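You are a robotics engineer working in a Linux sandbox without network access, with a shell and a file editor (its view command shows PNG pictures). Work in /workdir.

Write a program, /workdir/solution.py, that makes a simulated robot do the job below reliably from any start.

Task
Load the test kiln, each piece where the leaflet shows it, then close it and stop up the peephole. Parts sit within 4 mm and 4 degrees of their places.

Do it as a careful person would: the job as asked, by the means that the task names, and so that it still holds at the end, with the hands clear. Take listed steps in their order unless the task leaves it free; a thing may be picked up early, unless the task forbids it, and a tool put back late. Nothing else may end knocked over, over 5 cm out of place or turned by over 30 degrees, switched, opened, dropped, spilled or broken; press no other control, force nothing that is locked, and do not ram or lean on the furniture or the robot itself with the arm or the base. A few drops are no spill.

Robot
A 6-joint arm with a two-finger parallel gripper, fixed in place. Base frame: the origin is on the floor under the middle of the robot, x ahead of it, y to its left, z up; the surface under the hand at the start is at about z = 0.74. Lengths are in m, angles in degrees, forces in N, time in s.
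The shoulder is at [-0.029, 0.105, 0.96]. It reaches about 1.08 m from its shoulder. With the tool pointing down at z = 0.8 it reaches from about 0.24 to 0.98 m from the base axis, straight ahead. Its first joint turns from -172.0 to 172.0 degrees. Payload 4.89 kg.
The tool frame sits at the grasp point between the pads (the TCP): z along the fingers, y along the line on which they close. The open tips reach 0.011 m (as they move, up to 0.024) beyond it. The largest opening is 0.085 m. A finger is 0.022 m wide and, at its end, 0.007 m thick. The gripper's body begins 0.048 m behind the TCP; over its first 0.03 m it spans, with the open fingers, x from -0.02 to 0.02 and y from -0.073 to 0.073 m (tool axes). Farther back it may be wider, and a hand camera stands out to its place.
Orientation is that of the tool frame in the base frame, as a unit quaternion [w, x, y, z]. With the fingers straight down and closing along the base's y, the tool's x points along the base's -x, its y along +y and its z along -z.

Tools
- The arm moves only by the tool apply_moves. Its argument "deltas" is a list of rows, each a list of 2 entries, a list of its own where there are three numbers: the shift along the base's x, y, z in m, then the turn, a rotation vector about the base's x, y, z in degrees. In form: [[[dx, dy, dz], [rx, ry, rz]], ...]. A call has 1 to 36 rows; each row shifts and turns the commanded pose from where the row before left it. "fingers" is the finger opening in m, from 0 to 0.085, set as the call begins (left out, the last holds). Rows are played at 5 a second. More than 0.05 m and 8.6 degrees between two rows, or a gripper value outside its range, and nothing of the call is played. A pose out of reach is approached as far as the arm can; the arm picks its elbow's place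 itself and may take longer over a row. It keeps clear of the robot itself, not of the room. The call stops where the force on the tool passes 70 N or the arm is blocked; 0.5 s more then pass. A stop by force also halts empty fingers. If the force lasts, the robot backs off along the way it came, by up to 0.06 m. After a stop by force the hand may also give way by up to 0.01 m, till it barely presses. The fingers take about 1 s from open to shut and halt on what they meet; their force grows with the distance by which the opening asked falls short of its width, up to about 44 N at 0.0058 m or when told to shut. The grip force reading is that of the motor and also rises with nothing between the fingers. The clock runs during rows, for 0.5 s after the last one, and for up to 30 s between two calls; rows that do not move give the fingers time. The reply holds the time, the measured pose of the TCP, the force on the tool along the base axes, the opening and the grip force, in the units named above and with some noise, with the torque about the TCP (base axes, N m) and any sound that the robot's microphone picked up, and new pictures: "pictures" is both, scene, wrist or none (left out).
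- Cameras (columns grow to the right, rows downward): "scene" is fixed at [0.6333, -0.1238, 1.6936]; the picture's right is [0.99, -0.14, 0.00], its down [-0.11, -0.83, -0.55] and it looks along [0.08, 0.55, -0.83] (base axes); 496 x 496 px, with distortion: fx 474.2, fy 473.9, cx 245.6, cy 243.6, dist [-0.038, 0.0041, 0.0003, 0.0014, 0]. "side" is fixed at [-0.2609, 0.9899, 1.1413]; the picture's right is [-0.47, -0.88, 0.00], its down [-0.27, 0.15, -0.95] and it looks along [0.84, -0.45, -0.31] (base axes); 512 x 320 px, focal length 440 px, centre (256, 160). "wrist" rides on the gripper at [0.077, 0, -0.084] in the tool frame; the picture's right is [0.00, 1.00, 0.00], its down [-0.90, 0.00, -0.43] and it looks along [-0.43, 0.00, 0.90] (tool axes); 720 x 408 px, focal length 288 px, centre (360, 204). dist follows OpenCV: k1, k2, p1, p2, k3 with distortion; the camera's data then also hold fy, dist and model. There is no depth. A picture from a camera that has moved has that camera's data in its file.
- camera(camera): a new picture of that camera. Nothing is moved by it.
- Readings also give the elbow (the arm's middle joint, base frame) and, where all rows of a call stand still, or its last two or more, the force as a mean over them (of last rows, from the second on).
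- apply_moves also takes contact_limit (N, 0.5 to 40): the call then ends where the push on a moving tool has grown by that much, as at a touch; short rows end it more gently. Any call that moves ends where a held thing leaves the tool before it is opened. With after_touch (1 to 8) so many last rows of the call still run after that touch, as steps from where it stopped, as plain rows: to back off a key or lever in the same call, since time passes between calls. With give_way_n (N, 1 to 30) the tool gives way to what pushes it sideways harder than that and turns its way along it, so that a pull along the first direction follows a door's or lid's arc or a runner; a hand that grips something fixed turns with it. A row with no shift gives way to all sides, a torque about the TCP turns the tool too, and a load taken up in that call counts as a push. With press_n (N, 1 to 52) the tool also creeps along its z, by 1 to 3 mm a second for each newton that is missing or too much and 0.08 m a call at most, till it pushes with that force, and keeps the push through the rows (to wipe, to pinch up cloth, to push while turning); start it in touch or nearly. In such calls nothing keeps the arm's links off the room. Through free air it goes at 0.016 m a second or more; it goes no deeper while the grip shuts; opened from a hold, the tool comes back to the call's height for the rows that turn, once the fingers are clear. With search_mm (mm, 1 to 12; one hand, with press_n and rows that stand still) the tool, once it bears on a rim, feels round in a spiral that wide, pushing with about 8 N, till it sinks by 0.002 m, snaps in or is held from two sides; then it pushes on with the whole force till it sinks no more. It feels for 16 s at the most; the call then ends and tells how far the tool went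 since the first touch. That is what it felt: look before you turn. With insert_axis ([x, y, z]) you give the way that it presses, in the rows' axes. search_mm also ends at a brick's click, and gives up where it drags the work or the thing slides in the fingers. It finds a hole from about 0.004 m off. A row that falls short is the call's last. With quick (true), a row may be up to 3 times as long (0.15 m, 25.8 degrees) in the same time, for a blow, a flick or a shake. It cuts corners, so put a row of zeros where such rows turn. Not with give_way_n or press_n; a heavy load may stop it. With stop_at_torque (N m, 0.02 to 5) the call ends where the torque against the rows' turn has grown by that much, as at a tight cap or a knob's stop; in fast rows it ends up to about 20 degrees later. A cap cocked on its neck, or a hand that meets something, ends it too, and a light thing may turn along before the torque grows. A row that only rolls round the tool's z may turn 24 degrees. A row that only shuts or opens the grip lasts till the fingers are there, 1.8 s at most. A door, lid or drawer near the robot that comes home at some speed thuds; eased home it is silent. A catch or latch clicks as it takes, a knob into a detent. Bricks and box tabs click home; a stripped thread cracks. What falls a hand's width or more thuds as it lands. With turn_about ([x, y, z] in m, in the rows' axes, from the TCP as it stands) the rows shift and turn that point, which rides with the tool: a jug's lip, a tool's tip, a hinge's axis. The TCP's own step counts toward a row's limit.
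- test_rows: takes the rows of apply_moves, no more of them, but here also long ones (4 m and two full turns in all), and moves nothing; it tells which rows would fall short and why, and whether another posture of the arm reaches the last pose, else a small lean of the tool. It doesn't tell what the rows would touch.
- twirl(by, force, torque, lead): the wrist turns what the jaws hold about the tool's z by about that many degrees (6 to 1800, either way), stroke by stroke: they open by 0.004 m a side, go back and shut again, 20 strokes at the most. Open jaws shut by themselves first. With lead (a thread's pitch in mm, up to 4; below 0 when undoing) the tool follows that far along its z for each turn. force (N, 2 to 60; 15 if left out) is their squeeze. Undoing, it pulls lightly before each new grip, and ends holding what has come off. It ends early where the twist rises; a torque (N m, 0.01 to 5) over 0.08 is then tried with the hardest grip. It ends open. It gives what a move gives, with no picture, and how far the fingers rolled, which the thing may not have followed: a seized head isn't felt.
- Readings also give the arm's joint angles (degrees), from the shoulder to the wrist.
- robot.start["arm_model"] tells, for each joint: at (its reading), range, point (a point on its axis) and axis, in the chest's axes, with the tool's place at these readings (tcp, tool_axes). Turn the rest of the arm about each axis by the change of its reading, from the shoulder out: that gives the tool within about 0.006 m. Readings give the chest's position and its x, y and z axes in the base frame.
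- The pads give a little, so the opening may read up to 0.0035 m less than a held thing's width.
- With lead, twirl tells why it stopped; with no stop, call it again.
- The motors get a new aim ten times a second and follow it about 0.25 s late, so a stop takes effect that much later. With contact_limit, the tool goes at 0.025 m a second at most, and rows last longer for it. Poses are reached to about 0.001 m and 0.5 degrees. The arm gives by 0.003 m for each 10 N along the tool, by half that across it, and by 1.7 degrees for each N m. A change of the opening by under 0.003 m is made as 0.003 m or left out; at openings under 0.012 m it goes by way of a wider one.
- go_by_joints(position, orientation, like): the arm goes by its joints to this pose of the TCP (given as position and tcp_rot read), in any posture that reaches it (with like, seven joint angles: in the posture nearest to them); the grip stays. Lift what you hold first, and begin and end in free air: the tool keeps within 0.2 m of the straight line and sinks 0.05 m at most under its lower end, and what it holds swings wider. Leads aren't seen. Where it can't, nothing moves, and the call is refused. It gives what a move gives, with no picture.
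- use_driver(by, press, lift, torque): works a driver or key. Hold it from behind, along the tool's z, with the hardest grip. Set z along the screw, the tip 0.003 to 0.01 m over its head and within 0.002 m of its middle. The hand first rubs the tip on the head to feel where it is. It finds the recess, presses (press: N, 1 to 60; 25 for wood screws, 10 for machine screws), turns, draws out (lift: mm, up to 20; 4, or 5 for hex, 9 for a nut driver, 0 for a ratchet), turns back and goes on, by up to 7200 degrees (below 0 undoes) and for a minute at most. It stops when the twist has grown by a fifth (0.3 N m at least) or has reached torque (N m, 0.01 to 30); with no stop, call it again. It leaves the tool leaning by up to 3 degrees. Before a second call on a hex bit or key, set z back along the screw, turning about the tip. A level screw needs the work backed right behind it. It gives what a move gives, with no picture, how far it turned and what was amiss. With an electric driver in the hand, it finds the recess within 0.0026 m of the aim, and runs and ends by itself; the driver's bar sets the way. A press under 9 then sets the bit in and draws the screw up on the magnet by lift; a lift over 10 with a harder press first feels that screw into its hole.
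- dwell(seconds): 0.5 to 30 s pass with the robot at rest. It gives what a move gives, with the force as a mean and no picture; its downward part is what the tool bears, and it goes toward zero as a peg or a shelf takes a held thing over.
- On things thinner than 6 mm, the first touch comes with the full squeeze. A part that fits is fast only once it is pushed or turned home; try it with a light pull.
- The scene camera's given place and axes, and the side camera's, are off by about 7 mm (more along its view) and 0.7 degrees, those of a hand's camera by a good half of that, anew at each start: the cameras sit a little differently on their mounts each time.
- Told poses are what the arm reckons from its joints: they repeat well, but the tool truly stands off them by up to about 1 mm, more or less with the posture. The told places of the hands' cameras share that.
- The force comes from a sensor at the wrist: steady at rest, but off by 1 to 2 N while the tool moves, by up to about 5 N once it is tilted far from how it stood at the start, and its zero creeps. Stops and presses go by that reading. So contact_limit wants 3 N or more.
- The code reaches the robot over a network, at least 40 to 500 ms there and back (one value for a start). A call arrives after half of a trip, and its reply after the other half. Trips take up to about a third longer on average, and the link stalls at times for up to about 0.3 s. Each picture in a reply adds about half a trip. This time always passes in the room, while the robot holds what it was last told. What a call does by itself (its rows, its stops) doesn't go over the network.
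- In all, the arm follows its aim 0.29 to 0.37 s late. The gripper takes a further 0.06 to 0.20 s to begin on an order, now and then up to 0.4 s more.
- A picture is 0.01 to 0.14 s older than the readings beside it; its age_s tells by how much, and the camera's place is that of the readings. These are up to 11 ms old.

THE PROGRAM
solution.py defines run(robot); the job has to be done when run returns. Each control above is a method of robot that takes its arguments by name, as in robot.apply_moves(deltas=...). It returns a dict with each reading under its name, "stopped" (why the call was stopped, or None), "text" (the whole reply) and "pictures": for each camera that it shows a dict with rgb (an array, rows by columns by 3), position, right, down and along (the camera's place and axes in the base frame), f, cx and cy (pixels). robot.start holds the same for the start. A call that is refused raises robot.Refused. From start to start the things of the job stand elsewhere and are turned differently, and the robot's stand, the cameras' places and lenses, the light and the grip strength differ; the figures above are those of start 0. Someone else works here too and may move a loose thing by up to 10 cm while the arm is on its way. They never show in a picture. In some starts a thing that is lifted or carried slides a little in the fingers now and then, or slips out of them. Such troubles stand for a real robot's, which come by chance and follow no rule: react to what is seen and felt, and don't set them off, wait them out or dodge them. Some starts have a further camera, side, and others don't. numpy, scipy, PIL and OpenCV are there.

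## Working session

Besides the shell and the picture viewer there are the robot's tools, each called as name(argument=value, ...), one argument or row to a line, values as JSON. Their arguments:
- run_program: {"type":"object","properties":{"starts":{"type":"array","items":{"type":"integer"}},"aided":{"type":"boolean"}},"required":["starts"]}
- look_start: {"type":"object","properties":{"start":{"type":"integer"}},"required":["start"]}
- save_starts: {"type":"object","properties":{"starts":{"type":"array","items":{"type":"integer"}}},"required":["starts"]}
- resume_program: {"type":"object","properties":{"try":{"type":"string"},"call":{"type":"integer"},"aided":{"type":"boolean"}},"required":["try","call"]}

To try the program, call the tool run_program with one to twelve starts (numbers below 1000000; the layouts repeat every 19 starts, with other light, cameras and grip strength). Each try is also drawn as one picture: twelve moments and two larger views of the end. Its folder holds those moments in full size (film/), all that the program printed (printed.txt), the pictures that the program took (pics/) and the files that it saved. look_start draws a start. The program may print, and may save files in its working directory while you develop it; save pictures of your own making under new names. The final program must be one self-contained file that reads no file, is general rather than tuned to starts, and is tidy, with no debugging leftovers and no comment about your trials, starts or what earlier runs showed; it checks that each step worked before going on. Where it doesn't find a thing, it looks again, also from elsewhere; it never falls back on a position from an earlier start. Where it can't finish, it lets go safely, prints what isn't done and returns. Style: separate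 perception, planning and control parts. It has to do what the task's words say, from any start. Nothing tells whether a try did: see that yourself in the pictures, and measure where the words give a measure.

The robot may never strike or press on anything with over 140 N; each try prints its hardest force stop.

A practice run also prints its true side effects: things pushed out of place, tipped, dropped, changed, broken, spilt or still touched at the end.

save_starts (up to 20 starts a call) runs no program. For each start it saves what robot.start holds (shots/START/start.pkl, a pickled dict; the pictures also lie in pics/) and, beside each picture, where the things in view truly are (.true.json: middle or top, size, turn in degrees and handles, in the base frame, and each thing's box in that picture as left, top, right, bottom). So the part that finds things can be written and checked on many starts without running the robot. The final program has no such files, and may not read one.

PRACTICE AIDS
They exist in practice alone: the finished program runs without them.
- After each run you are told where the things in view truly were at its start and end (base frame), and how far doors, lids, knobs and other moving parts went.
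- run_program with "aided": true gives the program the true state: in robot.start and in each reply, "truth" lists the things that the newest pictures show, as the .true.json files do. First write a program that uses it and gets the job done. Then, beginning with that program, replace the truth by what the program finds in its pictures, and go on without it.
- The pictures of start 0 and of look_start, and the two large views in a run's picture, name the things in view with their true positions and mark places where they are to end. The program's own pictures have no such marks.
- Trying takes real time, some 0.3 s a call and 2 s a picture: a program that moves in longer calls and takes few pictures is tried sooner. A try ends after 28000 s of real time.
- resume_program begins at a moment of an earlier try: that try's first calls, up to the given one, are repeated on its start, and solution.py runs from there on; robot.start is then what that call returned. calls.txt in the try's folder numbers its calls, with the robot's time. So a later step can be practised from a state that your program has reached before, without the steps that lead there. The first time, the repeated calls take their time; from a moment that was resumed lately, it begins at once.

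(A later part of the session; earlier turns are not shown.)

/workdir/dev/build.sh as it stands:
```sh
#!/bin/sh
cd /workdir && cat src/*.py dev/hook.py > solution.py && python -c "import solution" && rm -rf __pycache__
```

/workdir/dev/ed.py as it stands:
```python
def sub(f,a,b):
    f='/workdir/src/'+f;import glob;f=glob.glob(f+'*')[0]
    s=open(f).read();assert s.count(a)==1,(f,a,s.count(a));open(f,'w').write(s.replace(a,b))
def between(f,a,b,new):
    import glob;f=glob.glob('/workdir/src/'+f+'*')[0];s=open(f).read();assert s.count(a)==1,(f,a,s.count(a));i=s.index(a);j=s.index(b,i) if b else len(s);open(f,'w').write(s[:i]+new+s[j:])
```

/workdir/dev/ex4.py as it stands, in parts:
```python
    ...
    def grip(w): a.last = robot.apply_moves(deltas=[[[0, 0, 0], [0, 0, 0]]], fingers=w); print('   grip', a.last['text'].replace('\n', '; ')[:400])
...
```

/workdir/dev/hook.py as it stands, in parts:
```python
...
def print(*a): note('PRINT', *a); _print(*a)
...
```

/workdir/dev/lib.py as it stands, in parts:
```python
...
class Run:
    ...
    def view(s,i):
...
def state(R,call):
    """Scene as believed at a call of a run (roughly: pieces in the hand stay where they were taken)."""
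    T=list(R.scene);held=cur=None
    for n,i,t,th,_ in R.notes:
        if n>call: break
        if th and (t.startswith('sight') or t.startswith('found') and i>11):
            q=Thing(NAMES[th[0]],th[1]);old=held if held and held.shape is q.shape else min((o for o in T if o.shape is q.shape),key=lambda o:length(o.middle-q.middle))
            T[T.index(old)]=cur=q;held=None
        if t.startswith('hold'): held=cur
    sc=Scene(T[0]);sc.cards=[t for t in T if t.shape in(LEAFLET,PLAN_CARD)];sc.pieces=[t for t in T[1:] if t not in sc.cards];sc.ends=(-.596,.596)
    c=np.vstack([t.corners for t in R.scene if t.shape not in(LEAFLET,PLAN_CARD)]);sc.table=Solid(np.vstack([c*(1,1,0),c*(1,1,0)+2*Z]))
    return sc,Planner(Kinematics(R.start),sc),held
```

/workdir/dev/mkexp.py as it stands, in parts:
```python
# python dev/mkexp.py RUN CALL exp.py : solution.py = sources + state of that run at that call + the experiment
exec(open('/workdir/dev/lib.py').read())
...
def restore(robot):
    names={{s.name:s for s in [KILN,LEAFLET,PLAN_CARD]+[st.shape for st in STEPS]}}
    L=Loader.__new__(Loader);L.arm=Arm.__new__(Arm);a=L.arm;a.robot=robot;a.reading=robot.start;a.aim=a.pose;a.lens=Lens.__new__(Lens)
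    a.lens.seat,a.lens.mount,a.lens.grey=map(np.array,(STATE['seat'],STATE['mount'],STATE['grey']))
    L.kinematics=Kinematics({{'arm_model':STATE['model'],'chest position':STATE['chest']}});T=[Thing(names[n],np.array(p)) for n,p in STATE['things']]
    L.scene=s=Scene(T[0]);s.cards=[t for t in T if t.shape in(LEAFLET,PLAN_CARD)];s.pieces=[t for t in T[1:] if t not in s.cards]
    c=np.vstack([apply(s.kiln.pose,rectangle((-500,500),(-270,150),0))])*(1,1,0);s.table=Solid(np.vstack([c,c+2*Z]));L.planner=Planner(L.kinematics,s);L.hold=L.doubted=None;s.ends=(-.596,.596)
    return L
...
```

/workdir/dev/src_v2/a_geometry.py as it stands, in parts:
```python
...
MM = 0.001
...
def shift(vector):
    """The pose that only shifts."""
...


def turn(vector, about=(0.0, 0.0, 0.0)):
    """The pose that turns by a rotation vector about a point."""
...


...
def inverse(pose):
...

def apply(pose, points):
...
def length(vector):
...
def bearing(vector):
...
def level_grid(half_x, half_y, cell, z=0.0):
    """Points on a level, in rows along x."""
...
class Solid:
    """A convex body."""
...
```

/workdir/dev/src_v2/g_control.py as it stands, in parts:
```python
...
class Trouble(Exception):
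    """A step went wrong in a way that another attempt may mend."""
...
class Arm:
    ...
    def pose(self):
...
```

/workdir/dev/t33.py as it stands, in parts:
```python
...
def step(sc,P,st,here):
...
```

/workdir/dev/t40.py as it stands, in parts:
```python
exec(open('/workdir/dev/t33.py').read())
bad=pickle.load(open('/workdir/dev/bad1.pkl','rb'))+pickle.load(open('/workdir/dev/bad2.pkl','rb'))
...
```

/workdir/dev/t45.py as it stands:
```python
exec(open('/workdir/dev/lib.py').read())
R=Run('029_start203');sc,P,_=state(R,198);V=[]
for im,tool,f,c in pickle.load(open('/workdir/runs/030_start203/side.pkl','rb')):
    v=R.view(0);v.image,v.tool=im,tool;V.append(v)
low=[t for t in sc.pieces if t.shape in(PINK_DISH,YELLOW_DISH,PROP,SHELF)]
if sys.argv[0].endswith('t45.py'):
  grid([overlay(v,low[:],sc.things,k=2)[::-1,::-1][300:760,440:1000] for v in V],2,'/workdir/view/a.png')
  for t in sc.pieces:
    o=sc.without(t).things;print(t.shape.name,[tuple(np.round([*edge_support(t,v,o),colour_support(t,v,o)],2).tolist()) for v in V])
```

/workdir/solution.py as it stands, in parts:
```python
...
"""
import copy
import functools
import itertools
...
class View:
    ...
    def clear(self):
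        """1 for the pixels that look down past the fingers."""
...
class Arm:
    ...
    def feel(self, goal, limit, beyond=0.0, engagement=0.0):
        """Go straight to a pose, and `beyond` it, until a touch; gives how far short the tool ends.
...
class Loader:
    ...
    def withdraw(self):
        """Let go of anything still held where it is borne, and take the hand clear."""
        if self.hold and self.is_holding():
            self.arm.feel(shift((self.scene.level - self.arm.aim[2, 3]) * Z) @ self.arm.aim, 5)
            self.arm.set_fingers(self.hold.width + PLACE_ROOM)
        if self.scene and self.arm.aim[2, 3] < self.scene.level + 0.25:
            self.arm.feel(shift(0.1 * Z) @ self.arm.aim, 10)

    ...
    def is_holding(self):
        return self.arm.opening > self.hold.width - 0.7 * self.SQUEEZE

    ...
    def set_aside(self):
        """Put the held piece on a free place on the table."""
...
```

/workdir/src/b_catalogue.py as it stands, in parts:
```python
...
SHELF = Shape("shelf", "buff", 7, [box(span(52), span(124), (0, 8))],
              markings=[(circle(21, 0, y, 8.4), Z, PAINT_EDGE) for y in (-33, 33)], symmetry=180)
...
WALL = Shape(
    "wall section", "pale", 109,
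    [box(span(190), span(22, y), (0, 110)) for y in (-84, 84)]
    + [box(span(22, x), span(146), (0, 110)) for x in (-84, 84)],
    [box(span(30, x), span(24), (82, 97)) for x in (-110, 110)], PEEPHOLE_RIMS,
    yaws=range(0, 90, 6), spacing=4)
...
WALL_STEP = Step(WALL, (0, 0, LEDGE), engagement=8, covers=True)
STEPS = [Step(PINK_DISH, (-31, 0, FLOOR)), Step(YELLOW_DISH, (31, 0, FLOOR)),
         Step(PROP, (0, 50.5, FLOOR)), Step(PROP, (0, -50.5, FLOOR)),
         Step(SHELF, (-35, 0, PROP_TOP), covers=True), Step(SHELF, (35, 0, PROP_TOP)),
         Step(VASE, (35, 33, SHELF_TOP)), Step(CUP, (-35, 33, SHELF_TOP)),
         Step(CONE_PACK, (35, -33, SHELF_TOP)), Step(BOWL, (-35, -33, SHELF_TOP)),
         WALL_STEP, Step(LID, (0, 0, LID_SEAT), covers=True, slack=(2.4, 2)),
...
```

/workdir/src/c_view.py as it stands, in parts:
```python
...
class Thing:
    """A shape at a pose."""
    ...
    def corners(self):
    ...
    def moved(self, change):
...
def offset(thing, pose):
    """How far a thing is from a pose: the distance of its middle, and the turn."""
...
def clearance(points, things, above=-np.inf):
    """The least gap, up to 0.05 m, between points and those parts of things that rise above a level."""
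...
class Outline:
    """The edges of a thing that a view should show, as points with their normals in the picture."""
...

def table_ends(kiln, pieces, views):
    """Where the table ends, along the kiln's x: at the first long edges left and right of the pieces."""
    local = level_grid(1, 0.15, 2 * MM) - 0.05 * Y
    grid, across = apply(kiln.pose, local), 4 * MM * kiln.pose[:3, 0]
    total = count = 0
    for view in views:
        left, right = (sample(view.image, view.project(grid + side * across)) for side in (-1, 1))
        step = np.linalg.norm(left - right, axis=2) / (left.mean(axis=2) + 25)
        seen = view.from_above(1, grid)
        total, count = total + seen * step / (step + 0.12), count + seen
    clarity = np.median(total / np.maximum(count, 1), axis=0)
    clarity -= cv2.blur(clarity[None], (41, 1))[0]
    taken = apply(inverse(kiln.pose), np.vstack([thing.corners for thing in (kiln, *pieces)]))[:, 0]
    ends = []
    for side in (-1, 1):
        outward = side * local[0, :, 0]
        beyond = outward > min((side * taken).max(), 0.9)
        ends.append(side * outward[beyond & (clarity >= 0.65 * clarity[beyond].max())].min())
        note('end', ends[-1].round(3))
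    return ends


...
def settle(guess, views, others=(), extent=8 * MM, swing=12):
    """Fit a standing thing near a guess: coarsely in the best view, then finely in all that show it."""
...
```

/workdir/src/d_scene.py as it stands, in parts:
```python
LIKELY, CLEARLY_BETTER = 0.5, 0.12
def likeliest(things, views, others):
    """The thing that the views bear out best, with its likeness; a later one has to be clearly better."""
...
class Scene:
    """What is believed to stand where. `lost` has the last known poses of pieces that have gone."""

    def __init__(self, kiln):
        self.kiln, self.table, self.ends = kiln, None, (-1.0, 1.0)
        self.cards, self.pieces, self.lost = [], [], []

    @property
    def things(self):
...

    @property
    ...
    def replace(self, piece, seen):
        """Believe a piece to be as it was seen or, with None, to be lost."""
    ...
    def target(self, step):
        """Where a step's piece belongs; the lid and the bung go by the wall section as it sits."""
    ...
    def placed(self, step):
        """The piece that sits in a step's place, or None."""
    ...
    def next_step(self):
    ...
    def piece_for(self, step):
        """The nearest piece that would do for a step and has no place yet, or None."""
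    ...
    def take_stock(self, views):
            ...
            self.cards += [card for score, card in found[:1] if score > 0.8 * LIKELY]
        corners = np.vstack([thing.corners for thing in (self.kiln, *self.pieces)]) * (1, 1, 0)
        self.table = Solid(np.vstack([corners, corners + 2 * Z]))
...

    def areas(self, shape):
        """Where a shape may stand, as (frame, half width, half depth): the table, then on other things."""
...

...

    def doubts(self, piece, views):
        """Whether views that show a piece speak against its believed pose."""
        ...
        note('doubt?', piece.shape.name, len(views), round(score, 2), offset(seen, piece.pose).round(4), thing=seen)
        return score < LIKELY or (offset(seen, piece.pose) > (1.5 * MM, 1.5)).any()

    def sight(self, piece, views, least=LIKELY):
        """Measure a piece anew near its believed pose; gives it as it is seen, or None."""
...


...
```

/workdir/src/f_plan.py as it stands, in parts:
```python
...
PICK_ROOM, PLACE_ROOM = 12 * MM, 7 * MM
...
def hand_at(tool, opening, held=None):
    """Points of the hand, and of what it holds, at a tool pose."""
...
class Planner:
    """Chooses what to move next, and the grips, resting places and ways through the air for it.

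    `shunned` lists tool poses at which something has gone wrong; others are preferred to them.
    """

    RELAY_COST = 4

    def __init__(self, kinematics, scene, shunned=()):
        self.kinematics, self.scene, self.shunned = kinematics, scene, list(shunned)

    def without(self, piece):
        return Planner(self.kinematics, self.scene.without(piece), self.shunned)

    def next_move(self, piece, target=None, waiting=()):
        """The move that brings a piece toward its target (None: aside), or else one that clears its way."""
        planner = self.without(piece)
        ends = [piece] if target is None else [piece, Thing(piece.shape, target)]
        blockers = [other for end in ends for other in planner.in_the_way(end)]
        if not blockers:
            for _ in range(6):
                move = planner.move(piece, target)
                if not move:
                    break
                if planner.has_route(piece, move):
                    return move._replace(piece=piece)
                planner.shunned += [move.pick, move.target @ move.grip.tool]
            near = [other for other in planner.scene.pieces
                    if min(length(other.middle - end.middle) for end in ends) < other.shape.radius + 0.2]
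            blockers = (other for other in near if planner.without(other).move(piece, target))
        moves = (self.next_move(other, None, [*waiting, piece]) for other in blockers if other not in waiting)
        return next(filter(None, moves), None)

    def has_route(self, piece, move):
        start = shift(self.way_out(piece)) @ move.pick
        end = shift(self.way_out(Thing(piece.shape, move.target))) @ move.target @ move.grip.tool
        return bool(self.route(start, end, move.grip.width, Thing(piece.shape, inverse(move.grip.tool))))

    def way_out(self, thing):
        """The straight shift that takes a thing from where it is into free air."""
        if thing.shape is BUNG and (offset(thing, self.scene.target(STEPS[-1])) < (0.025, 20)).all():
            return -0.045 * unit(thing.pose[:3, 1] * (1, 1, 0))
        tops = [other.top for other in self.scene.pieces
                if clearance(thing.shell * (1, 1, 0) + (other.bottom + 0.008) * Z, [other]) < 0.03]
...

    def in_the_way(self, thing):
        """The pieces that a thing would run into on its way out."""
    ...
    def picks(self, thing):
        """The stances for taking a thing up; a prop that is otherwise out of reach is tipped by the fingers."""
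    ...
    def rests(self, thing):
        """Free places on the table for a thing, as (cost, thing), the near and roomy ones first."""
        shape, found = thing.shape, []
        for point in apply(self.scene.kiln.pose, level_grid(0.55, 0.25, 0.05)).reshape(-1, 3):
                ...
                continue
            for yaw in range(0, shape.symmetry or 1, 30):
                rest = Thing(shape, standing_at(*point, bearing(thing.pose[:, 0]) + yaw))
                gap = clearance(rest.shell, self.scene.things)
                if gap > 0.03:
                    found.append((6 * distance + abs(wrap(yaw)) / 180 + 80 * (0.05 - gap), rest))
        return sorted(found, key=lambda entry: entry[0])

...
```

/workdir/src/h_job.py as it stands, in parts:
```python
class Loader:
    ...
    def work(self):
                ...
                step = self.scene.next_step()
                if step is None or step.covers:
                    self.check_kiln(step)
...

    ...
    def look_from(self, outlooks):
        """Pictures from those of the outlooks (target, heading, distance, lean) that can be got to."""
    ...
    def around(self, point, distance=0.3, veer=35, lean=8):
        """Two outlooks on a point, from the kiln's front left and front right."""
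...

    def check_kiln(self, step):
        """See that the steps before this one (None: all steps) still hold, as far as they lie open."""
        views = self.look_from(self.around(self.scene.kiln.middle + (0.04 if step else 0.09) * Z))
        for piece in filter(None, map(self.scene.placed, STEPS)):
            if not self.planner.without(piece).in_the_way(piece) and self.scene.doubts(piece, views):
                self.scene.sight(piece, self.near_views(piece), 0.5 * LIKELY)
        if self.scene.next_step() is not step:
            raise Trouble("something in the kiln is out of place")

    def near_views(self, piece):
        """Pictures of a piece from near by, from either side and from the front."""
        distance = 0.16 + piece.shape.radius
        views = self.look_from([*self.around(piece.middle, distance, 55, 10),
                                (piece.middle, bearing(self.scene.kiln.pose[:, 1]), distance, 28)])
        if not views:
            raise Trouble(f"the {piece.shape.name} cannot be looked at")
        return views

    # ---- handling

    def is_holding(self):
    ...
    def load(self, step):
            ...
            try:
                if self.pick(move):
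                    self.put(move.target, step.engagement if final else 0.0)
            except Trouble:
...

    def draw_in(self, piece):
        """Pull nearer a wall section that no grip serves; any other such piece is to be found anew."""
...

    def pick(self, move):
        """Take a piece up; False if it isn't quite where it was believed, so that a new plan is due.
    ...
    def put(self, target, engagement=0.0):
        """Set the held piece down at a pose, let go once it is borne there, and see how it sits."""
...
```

View /workdir/view/a.png

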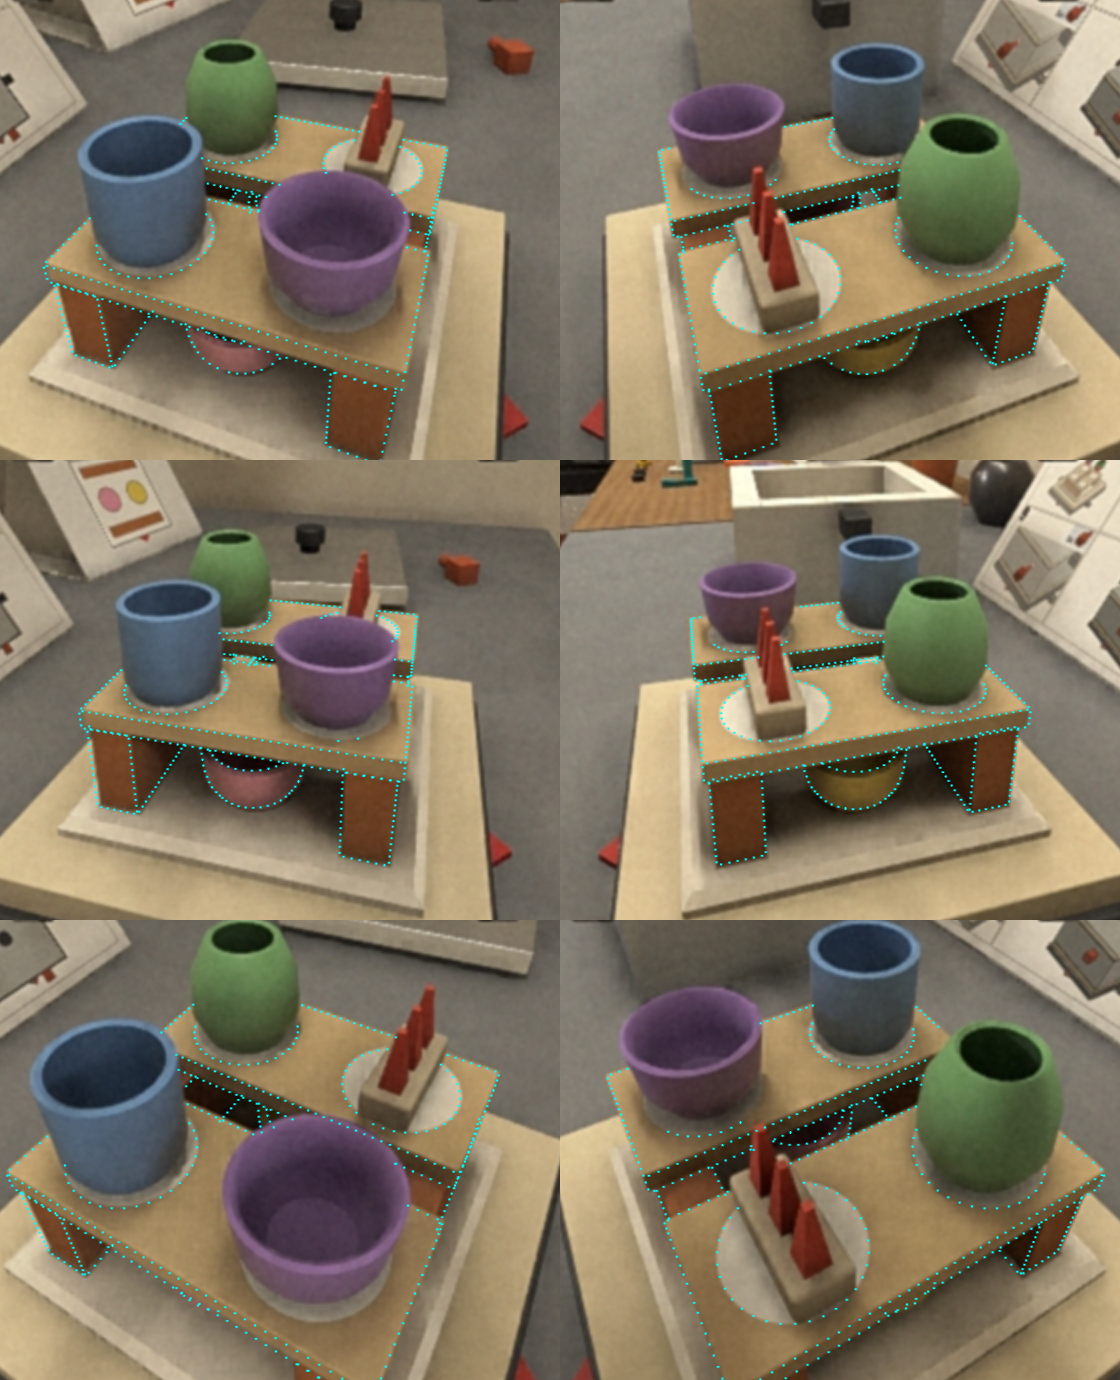

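```bash
cd /workdir; cat > /tmp/e.py <<'E'
exec(open('/workdir/dev/ed.py').read())
between('f','    `shunned` lists tool poses','    def has_route(','''    `shunned` lists tool poses at which something has gone wrong; others are preferred to them.
    `reserved` are points that a piece which is set aside has to leave free.
    """

    RELAY_COST = 4

    def __init__(self, kinematics, scene, shunned=(), reserved=np.empty((0, 3))):
        self.kinematics, self.scene, self.shunned, self.reserved = kinematics, scene, list(shunned), reserved

    def without(self, piece):
        return Planner(self.kinematics, self.scene.without(piece), self.shunned, self.reserved)

    def reserving(self, piece, move):
        """A planner that leaves free the room that a move needs."""
        room = [hand_at(tool, move.grip.width + PICK_ROOM, Thing(piece.shape, inverse(move.grip.tool)))
                for tool in (move.pick, move.target @ move.grip.tool)]
        return Planner(self.kinematics, self.scene, self.shunned, np.vstack([self.reserved, *room]))

    def next_move(self, piece, target=None, waiting=()):
        """The move that brings a piece toward its target (None: aside), or else one that clears its way."""
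        planner = self.without(piece)
        ends = [piece] if target is None else [piece, Thing(piece.shape, target)]
        blockers = [(other, self) for end in ends for other in planner.in_the_way(end)]
        if not blockers:
            for _ in range(6):
                move = planner.move(piece, target)
                if not move:
                    break
                if planner.has_route(piece, move):
                    return move._replace(piece=piece)
                planner.shunned += [move.pick, move.target @ move.grip.tool]
            hopes = {other: planner.without(other).move(piece, target) for other in planner.scene.pieces
                     if min(length(other.middle - end.middle) for end in ends) < other.shape.radius + 0.2}
            blockers = [(other, self.reserving(piece, hopes[other]))
                        for other in sorted(filter(hopes.get, hopes), key=lambda other: hopes[other].cost)]
        moves = (clearer.next_move(other, None, [*waiting, piece])
                 for other, clearer in blockers if other not in waiting)
        return next(filter(None, moves), None)

''')
sub('f','                if gap > 0.03:\n','                if gap > 0.03 and clearance(self.reserved, [rest]) > 0.02:\n')
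between('h','    def check_kiln(self, step):','    def near_views(','''    def check_kiln(self, step):
        """See that the steps before this one (None: all steps) still hold, as far as they can be seen.

        Before the wall section goes on, the camera also looks under the shelves.
        """
        middle, below = self.scene.kiln.middle + (0.04 if step else 0.09) * Z, step is WALL_STEP
        views = self.look_from(self.around(middle) + (self.around(middle, 0.28, 75, 45)[::-1] if below else []))
        doubted = []
        for piece in filter(None, map(self.scene.placed, reversed(STEPS))):
            covered = self.planner.without(piece).in_the_way(piece)
            if (below or not covered) and self.scene.doubts(piece, views, (0.6 if covered else 1) * LIKELY):
                doubted.append(piece)
        for piece in doubted:
            if piece in self.scene.pieces:
                self.uncover(piece)
                self.scene.sight(piece, self.near_views(piece), 0.5 * LIKELY)
        if self.scene.next_step() is not step:
            raise Trouble("something in the kiln is out of place")

''')
between('h','''            try:
                if self.pick(move):''','    def draw_in(','''            self.carry(move, step.engagement if final else 0.0)

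    def uncover(self, piece):
        """Set aside whatever lies over a piece."""
        for _ in range(self.MOST_MOVES):
            move = self.planner.without(piece).in_the_way(piece) and self.planner.next_move(piece)
            if not move:
                return
            note('move', move.piece.shape.name, round(move.cost, 1), 'uncover')
            self.carry(move)

    def carry(self, move, engagement=0.0):
        try:
            if self.pick(move):
                self.put(move.target, engagement)
        except Trouble:
            if not self.hold:
                self.planner.shunned.append(move.pick)
            raise

''')
sub('h','if step is None or step.covers:','if step is None or step.covers or attempts[step]:')
between('d','    def doubts(self, piece, views):','    def sight(','''    def doubts(self, piece, views, least):
        """Whether views that show a piece speak against its believed pose."""
        others = self.without(piece).things
        views = [view for view in views if Outline(piece, view, others, most=100).share > 0.8 * least]
        seen, score = likeliest([piece, settle(piece, views, others)], views, others) if views else (piece, 1)
        note('doubt?', piece.shape.name, len(views), round(score, 2), offset(seen, piece.pose).round(4), thing=seen)
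        return score < least or (offset(seen, piece.pose) > (1.5 * MM, 1.5)).any()

''')
E
python /tmp/e.py
cat > /tmp/q.py <<'E'
exec(open('/workdir/dev/t45.py').read())
vs=[R.view(53),R.view(54),V[2],V[3]]
def note(*a,**k):
    global last;last=a
for t in low:
    print(t.shape.name,sc.doubts(t,vs,.3),last[2:])
    for d in(4.5,10,20,35):
        o=[]
        for a in range(0,360,45):
            q=t.moved(shift(apply(turn((a+bearing(sc.kiln.pose[:,0]))*Z),d*MM*X)));S=sc.without(t);S.pieces.append(q)
            o.append('%s%d/%.2f'%('+' if S.doubts(q,vs,.3) else '-',last[2],last[3]))
        print('  ',d,*o)
R=Run('029_start205');sc,P,_=state(R,111);st=sc.next_step();k=inverse(sc.kiln.pose)
for i in range(4):
    if sc.placed(st): break
    t0=time.time();m=P.next_move(sc.piece_for(st),sc.target(st));print(m.piece.shape.name,round(m.cost,1),apply(k,m.piece.middle).round(2),apply(k,m.target[:3,3]).round(2),round(time.time()-t0));sc.replace(m.piece,Thing(m.piece.shape,m.target))
E
python /tmp/q.py
```

```text
shelf False (4, 0.75, array([0., 0.]))
   4.5 +4/0.76 +4/0.76 +4/0.76 +4/0.76 +4/0.76 +4/0.76 +4/0.76 +4/0.76
   10 +4/0.76 +4/0.76 +4/0.76 +4/0.76 +4/0.76 +4/0.74 +4/0.76 +4/0.76
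   20 +4/0.43 +4/0.37 -3/0.50 +3/0.35 +3/0.44 +4/0.43 -4/0.44 +4/0.23
   35 +4/0.23 +4/0.15 -4/0.39 +3/0.35 +3/0.30 +4/0.25 -4/0.41 +4/0.17
shelf False (4, 0.72, array([0., 0.]))
   4.5 +4/0.79 +4/0.79 +4/0.79 +4/0.79 +4/0.79 +4/0.79 +4/0.79 +4/0.79
   10 +4/0.79 +4/0.65 +4/0.79 +4/0.64 +4/0.79 +4/0.63 +4/0.79 +4/0.64
   20 +4/0.42 +4/0.38 +4/0.59 +4/0.39 +4/0.46 +4/0.42 -4/0.45 +4/0.42
   35 -4/0.33 +4/0.17 -4/0.35 +3/0.12 +4/0.19 +4/0.17 -4/0.39 +4/0.23
prop False (2, 0.82, array([0.0011, 0.1864]))
   4.5 +3/0.81 +3/0.53 +2/0.82 +3/0.80 +3/0.81 +3/0.66 +2/0.62 +3/0.81
   10 +2/0.76 +3/0.57 +3/0.81 -3/0.31 +3/0.81 +3/0.64 +2/0.64 +3/0.74
   20 +2/0.48 +3/0.12 +4/0.36 +3/0.30 +3/0.28 +2/0.27 +2/0.47 +2/0.37
   35 +3/0.21 +4/0.04 +4/0.00 +4/0.05 +3/0.18 +3/0.01 +2/0.01 +3/0.02
prop False (4, 0.74, array([0., 0.]))
   4.5 -4/0.69 +2/0.55 +2/0.80 +2/0.80 +4/0.76 +4/0.45 +4/0.45 +4/0.52
   10 -4/0.65 +2/0.45 +2/0.36 +3/0.44 -4/0.59 +4/0.44 +4/0.45 +4/0.52
   20 +4/0.68 +3/0.37 +2/0.42 +2/0.50 -4/0.49 +4/0.01 +4/0.14 +4/0.43
   35 -4/0.32 +3/0.01 +2/0.01 +3/0.00 +3/0.27 +4/0.00 +4/0.00 +4/0.00
pink dish False (1, 0.74, array([0., 0.]))
   4.5 +2/0.67 +2/0.70 +1/0.83 +1/0.79 +1/0.81 +1/0.79 +1/0.79 +2/0.70
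   10 +2/0.65 +2/0.74 +1/0.78 +1/0.80 +1/0.83 +1/0.80 +1/0.79 +2/0.70
   20 +2/0.00 +2/0.00 +1/0.50 +2/0.29 +2/0.15 +2/0.20 +1/0.32 +2/0.00
   35 +2/0.00 +1/0.00 +1/0.00 +2/0.00 +3/0.06 +2/0.05 +1/0.00 +1/0.00
yellow dish False (1, 0.7, array([0., 0.]))
   4.5 +1/0.74 +1/0.74 +1/0.73 +2/0.67 +2/0.70 +2/0.67 +1/0.71 +1/0.75
   10 +1/0.74 +1/0.75 +1/0.74 +2/0.71 +2/0.68 +2/0.62 +1/0.74 +1/0.73
   20 +2/0.24 +1/0.24 +1/0.37 +2/0.01 +2/0.01 +2/0.07 +1/0.45 +1/0.25
   35 +3/0.08 +2/0.00 +1/0.05 +1/0.00 +2/0.03 +1/0.01 +1/0.00 +2/0.04Traceback (most recent call last):
  File "/tmp/q.py", line 16, in <module>
    t0=time.time();m=P.next_move(sc.piece_for(st),sc.target(st));print(m.piece.shape.name,round(m.cost,1),apply(k,m.piece.middle).round(2),apply(k,m.target[:3,3]).round(2),round(time.time()-t0));sc.replace(m.piece,Thing(m.piece.shape,m.target))
                                                                       ^^^^^^^
AttributeError: 'NoneType' object has no attribute 'piece'
```

```bash
cd /workdir; cat > /tmp/e.py <<'E'
exec(open('/workdir/dev/ed.py').read())
sub('d','def doubts(self, piece, views, least):','def doubts(self, piece, views):')
sub('d','share > 0.8 * least]','share > 0.25]')
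sub('d','score < least or (offset','score < LIKELY or (offset')
between('h','        doubted = []\n','        for piece in doubted:','''        doubted = [piece for piece in filter(None, map(self.scene.placed, reversed(STEPS)))
                   if (below or not self.planner.without(piece).in_the_way(piece))
                   and self.scene.doubts(piece, views)]
''')
E
python /tmp/e.py
cat > /tmp/q.py <<'E'
exec(open('/workdir/dev/lib.py').read())
R=Run('029_start205');sc,P,_=state(R,111);st=sc.next_step();k=inverse(sc.kiln.pose)
print(st.shape.name,[(t.shape.name,apply(k,t.middle).round(2).tolist()) for t in sc.pieces])
p=sc.piece_for(st);Q=P.without(p);print([(round(c,1),round(g.cost,1)) for c,g,t in Q.picks(p)])
for o in Q.scene.pieces:
    if o.shape in(WALL,SHELF):
        m=Q.without(o).move(p,sc.target(st));print(o.shape.name,m and (m.cost,apply(k,m.target[:3,3]).round(2)))
        if m:
            Z_=P.reserving(p,m).without(o);print(len(Z_.picks(o)),len(Z_.rests(o)),len(P.without(o).rests(o)),Z_.move(o,None))
E
python /tmp/q.py
```

```text
shelf [('wall section', [-0.28, 0.09, 0.05]), ('lid', [0.43, 0.02, 0.03]), ('shelf', [-0.14, -0.0, 0.0]), ('shelf', [-0.26, -0.11, 0.0]), ('prop', [-0.0, 0.05, 0.06]), ('prop', [0.0, -0.05, 0.06]), ('bung', [0.47, -0.15, 0.01]), ('purple bowl', [0.23, 0.06, 0.01]), ('cone pack', [0.32, -0.18, 0.02]), ('pink dish', [-0.03, 0.0, 0.05]), ('yellow dish', [0.03, -0.0, 0.05]), ('green vase', [0.27, -0.12, 0.02]), ('blue cup', [0.14, -0.09, 0.02])]
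[]
wall section (np.float64(6.274146260623846), array([-0.03,  0.  ,  0.08]))
119 0 0 None
shelf None
```

```bash
cd /workdir; cat > /tmp/e.py <<'E'
exec(open('/workdir/dev/ed.py').read())
between('d','        corners = np.vstack([thing.corners for thing in (self.kiln, *self.pieces)])','    def areas(','''        corners = apply(inverse(self.kiln.pose), np.vstack([thing.corners for thing in (self.kiln, *self.pieces)]))
        self.worktop = corners[:, :2].min(axis=0), corners[:, :2].max(axis=0)
        self.ends = table_ends(self.kiln, self.worktop, views)

''')
sub('d','self.kiln, self.table, self.ends = kiln, None, (-1.0, 1.0)','self.kiln, self.worktop, self.ends = kiln, None, (-1.0, 1.0)')
sub('d','''    """What is believed to stand where. `lost` has the last known poses of pieces that have gone."""''','''    """What is believed to stand where. `lost` has the last known poses of pieces that have gone.

    `worktop` is the part of the table in use, as two corners, and `ends` its ends; both in the kiln's frame.
    """''')
sub('c','def table_ends(kiln, pieces, views):','def table_ends(kiln, worktop, views):')
sub('c','left and right of the pieces."""','left and right of the worktop."""')
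between('c','    taken = apply(inverse(kiln.pose), np.vstack','        ends.append(','''    ends = []
    for side, corner in zip((-1, 1), worktop):
        outward = side * local[0, :, 0]
        beyond = outward > min(side * corner[0], 0.9)
''')
between('f','        shape, found = thing.shape, []','            for yaw in range(0, shape.symmetry or 1, 30):','''        shape, (low, high), found = thing.shape, self.scene.worktop, []
        grid = level_grid(0.55, 0.15, 0.05).reshape(-1, 3)
        inside = (np.minimum(grid[:, :2] - low, high - grid[:, :2]) > 0.7 * shape.radius).all(axis=1)
        for point in apply(self.scene.kiln.pose, grid[inside]):
            distance = length((point - thing.middle)[:2])
''')
sub('f','if gap > 0.03 and clearance','if distance < 0.5 and gap > 0.015 and clearance')
import re
for f in('dev/lib.py','dev/t33.py','dev/mkexp.py'):
    s=open('/workdir/'+f).read()
    s=s.replace("sc.table=Solid(np.vstack([c*(1,1,0),c*(1,1,0)+2*Z]))","c=apply(inverse(sc.kiln.pose),c)[:,:2];sc.worktop=c.min(0),c.max(0)")
    s=s.replace("s.table=Solid(np.vstack([c,c+2*Z]))","s.worktop=np.array([-.48,-.2]),np.array([.5,.2])")
    open('/workdir/'+f,'w').write(s)
E
python /tmp/e.py; grep -n "\.table" src/*.py
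cat > /tmp/q.py <<'E'
exec(open('/workdir/dev/lib.py').read())
R=Run('029_start205');sc,P,_=state(R,111);k=inverse(sc.kiln.pose);print(sc.worktop)
while st:=sc.next_step():
    t0=time.time();m=P.next_move(sc.piece_for(st),sc.target(st));print(m.piece.shape.name,round(m.cost,1),apply(k,m.piece.middle).round(2),apply(k,m.target[:3,3]).round(2),round(time.time()-t0));sc.replace(m.piece,Thing(m.piece.shape,m.target))
E
timeout 300 python /tmp/q.py | head -20
```

```text
(array([-0.50400258, -0.20268   ]), array([0.53397781, 0.18256302]))
wall section 2.4 [-0.28  0.09  0.05] [-0.4   0.05  0.  ] 6
shelf 6.3 [-0.14 -0.    0.  ] [-0.03  0.    0.08] 1
shelf 3.3 [-0.26 -0.11  0.  ] [0.04 0.   0.08] 0
green vase 0.7 [ 0.27 -0.12  0.02] [0.04 0.03 0.09] 2
blue cup 1.3 [ 0.14 -0.09  0.02] [-0.04  0.03  0.09] 2
cone pack 2.0 [ 0.32 -0.18  0.02] [ 0.04 -0.03  0.09] 0
purple bowl 1.4 [0.23 0.06 0.01] [-0.03 -0.03  0.09] 1
wall section 1.9 [-0.4   0.05  0.05] [-0.    0.    0.03] 1
lid 1.6 [0.43 0.02 0.03] [0.   0.   0.14] 1
bung 3.5 [ 0.47 -0.15  0.01] [ 0.04 -0.09  0.1 ] 1
```

```bash
cd /workdir; cat > /tmp/e.py <<'E'
exec(open('/workdir/dev/ed.py').read())
sub('h','''        """Let go of anything still held where it is borne, and take the hand clear."""
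        if self.hold and self.is_holding():
            self.arm.feel(''','''        """Put down anything still held, if need be right below the hand, and take the hand clear."""
        if self.is_holding():
            with contextlib.suppress(Trouble):
                self.set_aside()
        if self.is_holding():
            self.arm.feel(''')
sub('h','''        if self.hold and self.is_holding():
            self.set_aside()
        elif''','''        if self.is_holding():
            self.set_aside()
        elif''')
sub('h','return self.arm.opening > self.hold.width - 0.7 * self.SQUEEZE','return self.hold is not None and self.arm.opening > self.hold.width - 0.7 * self.SQUEEZE')
sub('a','import copy\n','import contextlib\nimport copy\n')
E
python /tmp/e.py; export OMP_NUM_THREADS=1 OPENBLAS_NUM_THREADS=1; python dev/t33.py 0 1 2 3 4 5 6 7 8 9 & python dev/t33.py 10 11 12 13 14 15 16 17 18; wait; sh dev/build.sh; cp solution.py dev/solution_031.py
```

```text
10 19  | prop c7.4 g2.2(2s)
0 21  | wall c8.7 g7.0(3s)
11 22  | prop c7.3 g1.9(2s)
1 20  | prop c8.1 g3.3(1s) | bung c12.7 g3.0(4s) c3.7 g0.2(1s)
2 15  | wall c11.2 g9.0(0s)
12 18 
13 17 
3 23  | wall c12.1 g2.5(5s) c1.8 g0.0(2s)
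4 17 
14 21  | blue c1.3 g0.2 o-6(2s)
5 17 
15 16 
6 17  | bung c7.4 g2.2(0s)
16 22  | wall c11.2 g9.0(0s) | bung c9.5 g0.0(6s) c4.4 g0.2(1s)
7 20 
17 17 
8 21  | wall c11.7 g2.5(5s) c1.7 g0.0(2s)
18 25  | bung c9.9 g0.2(6s) c4.1 g0.2(1s)
9 17  | wall c6.9 g5.2(0s)
```

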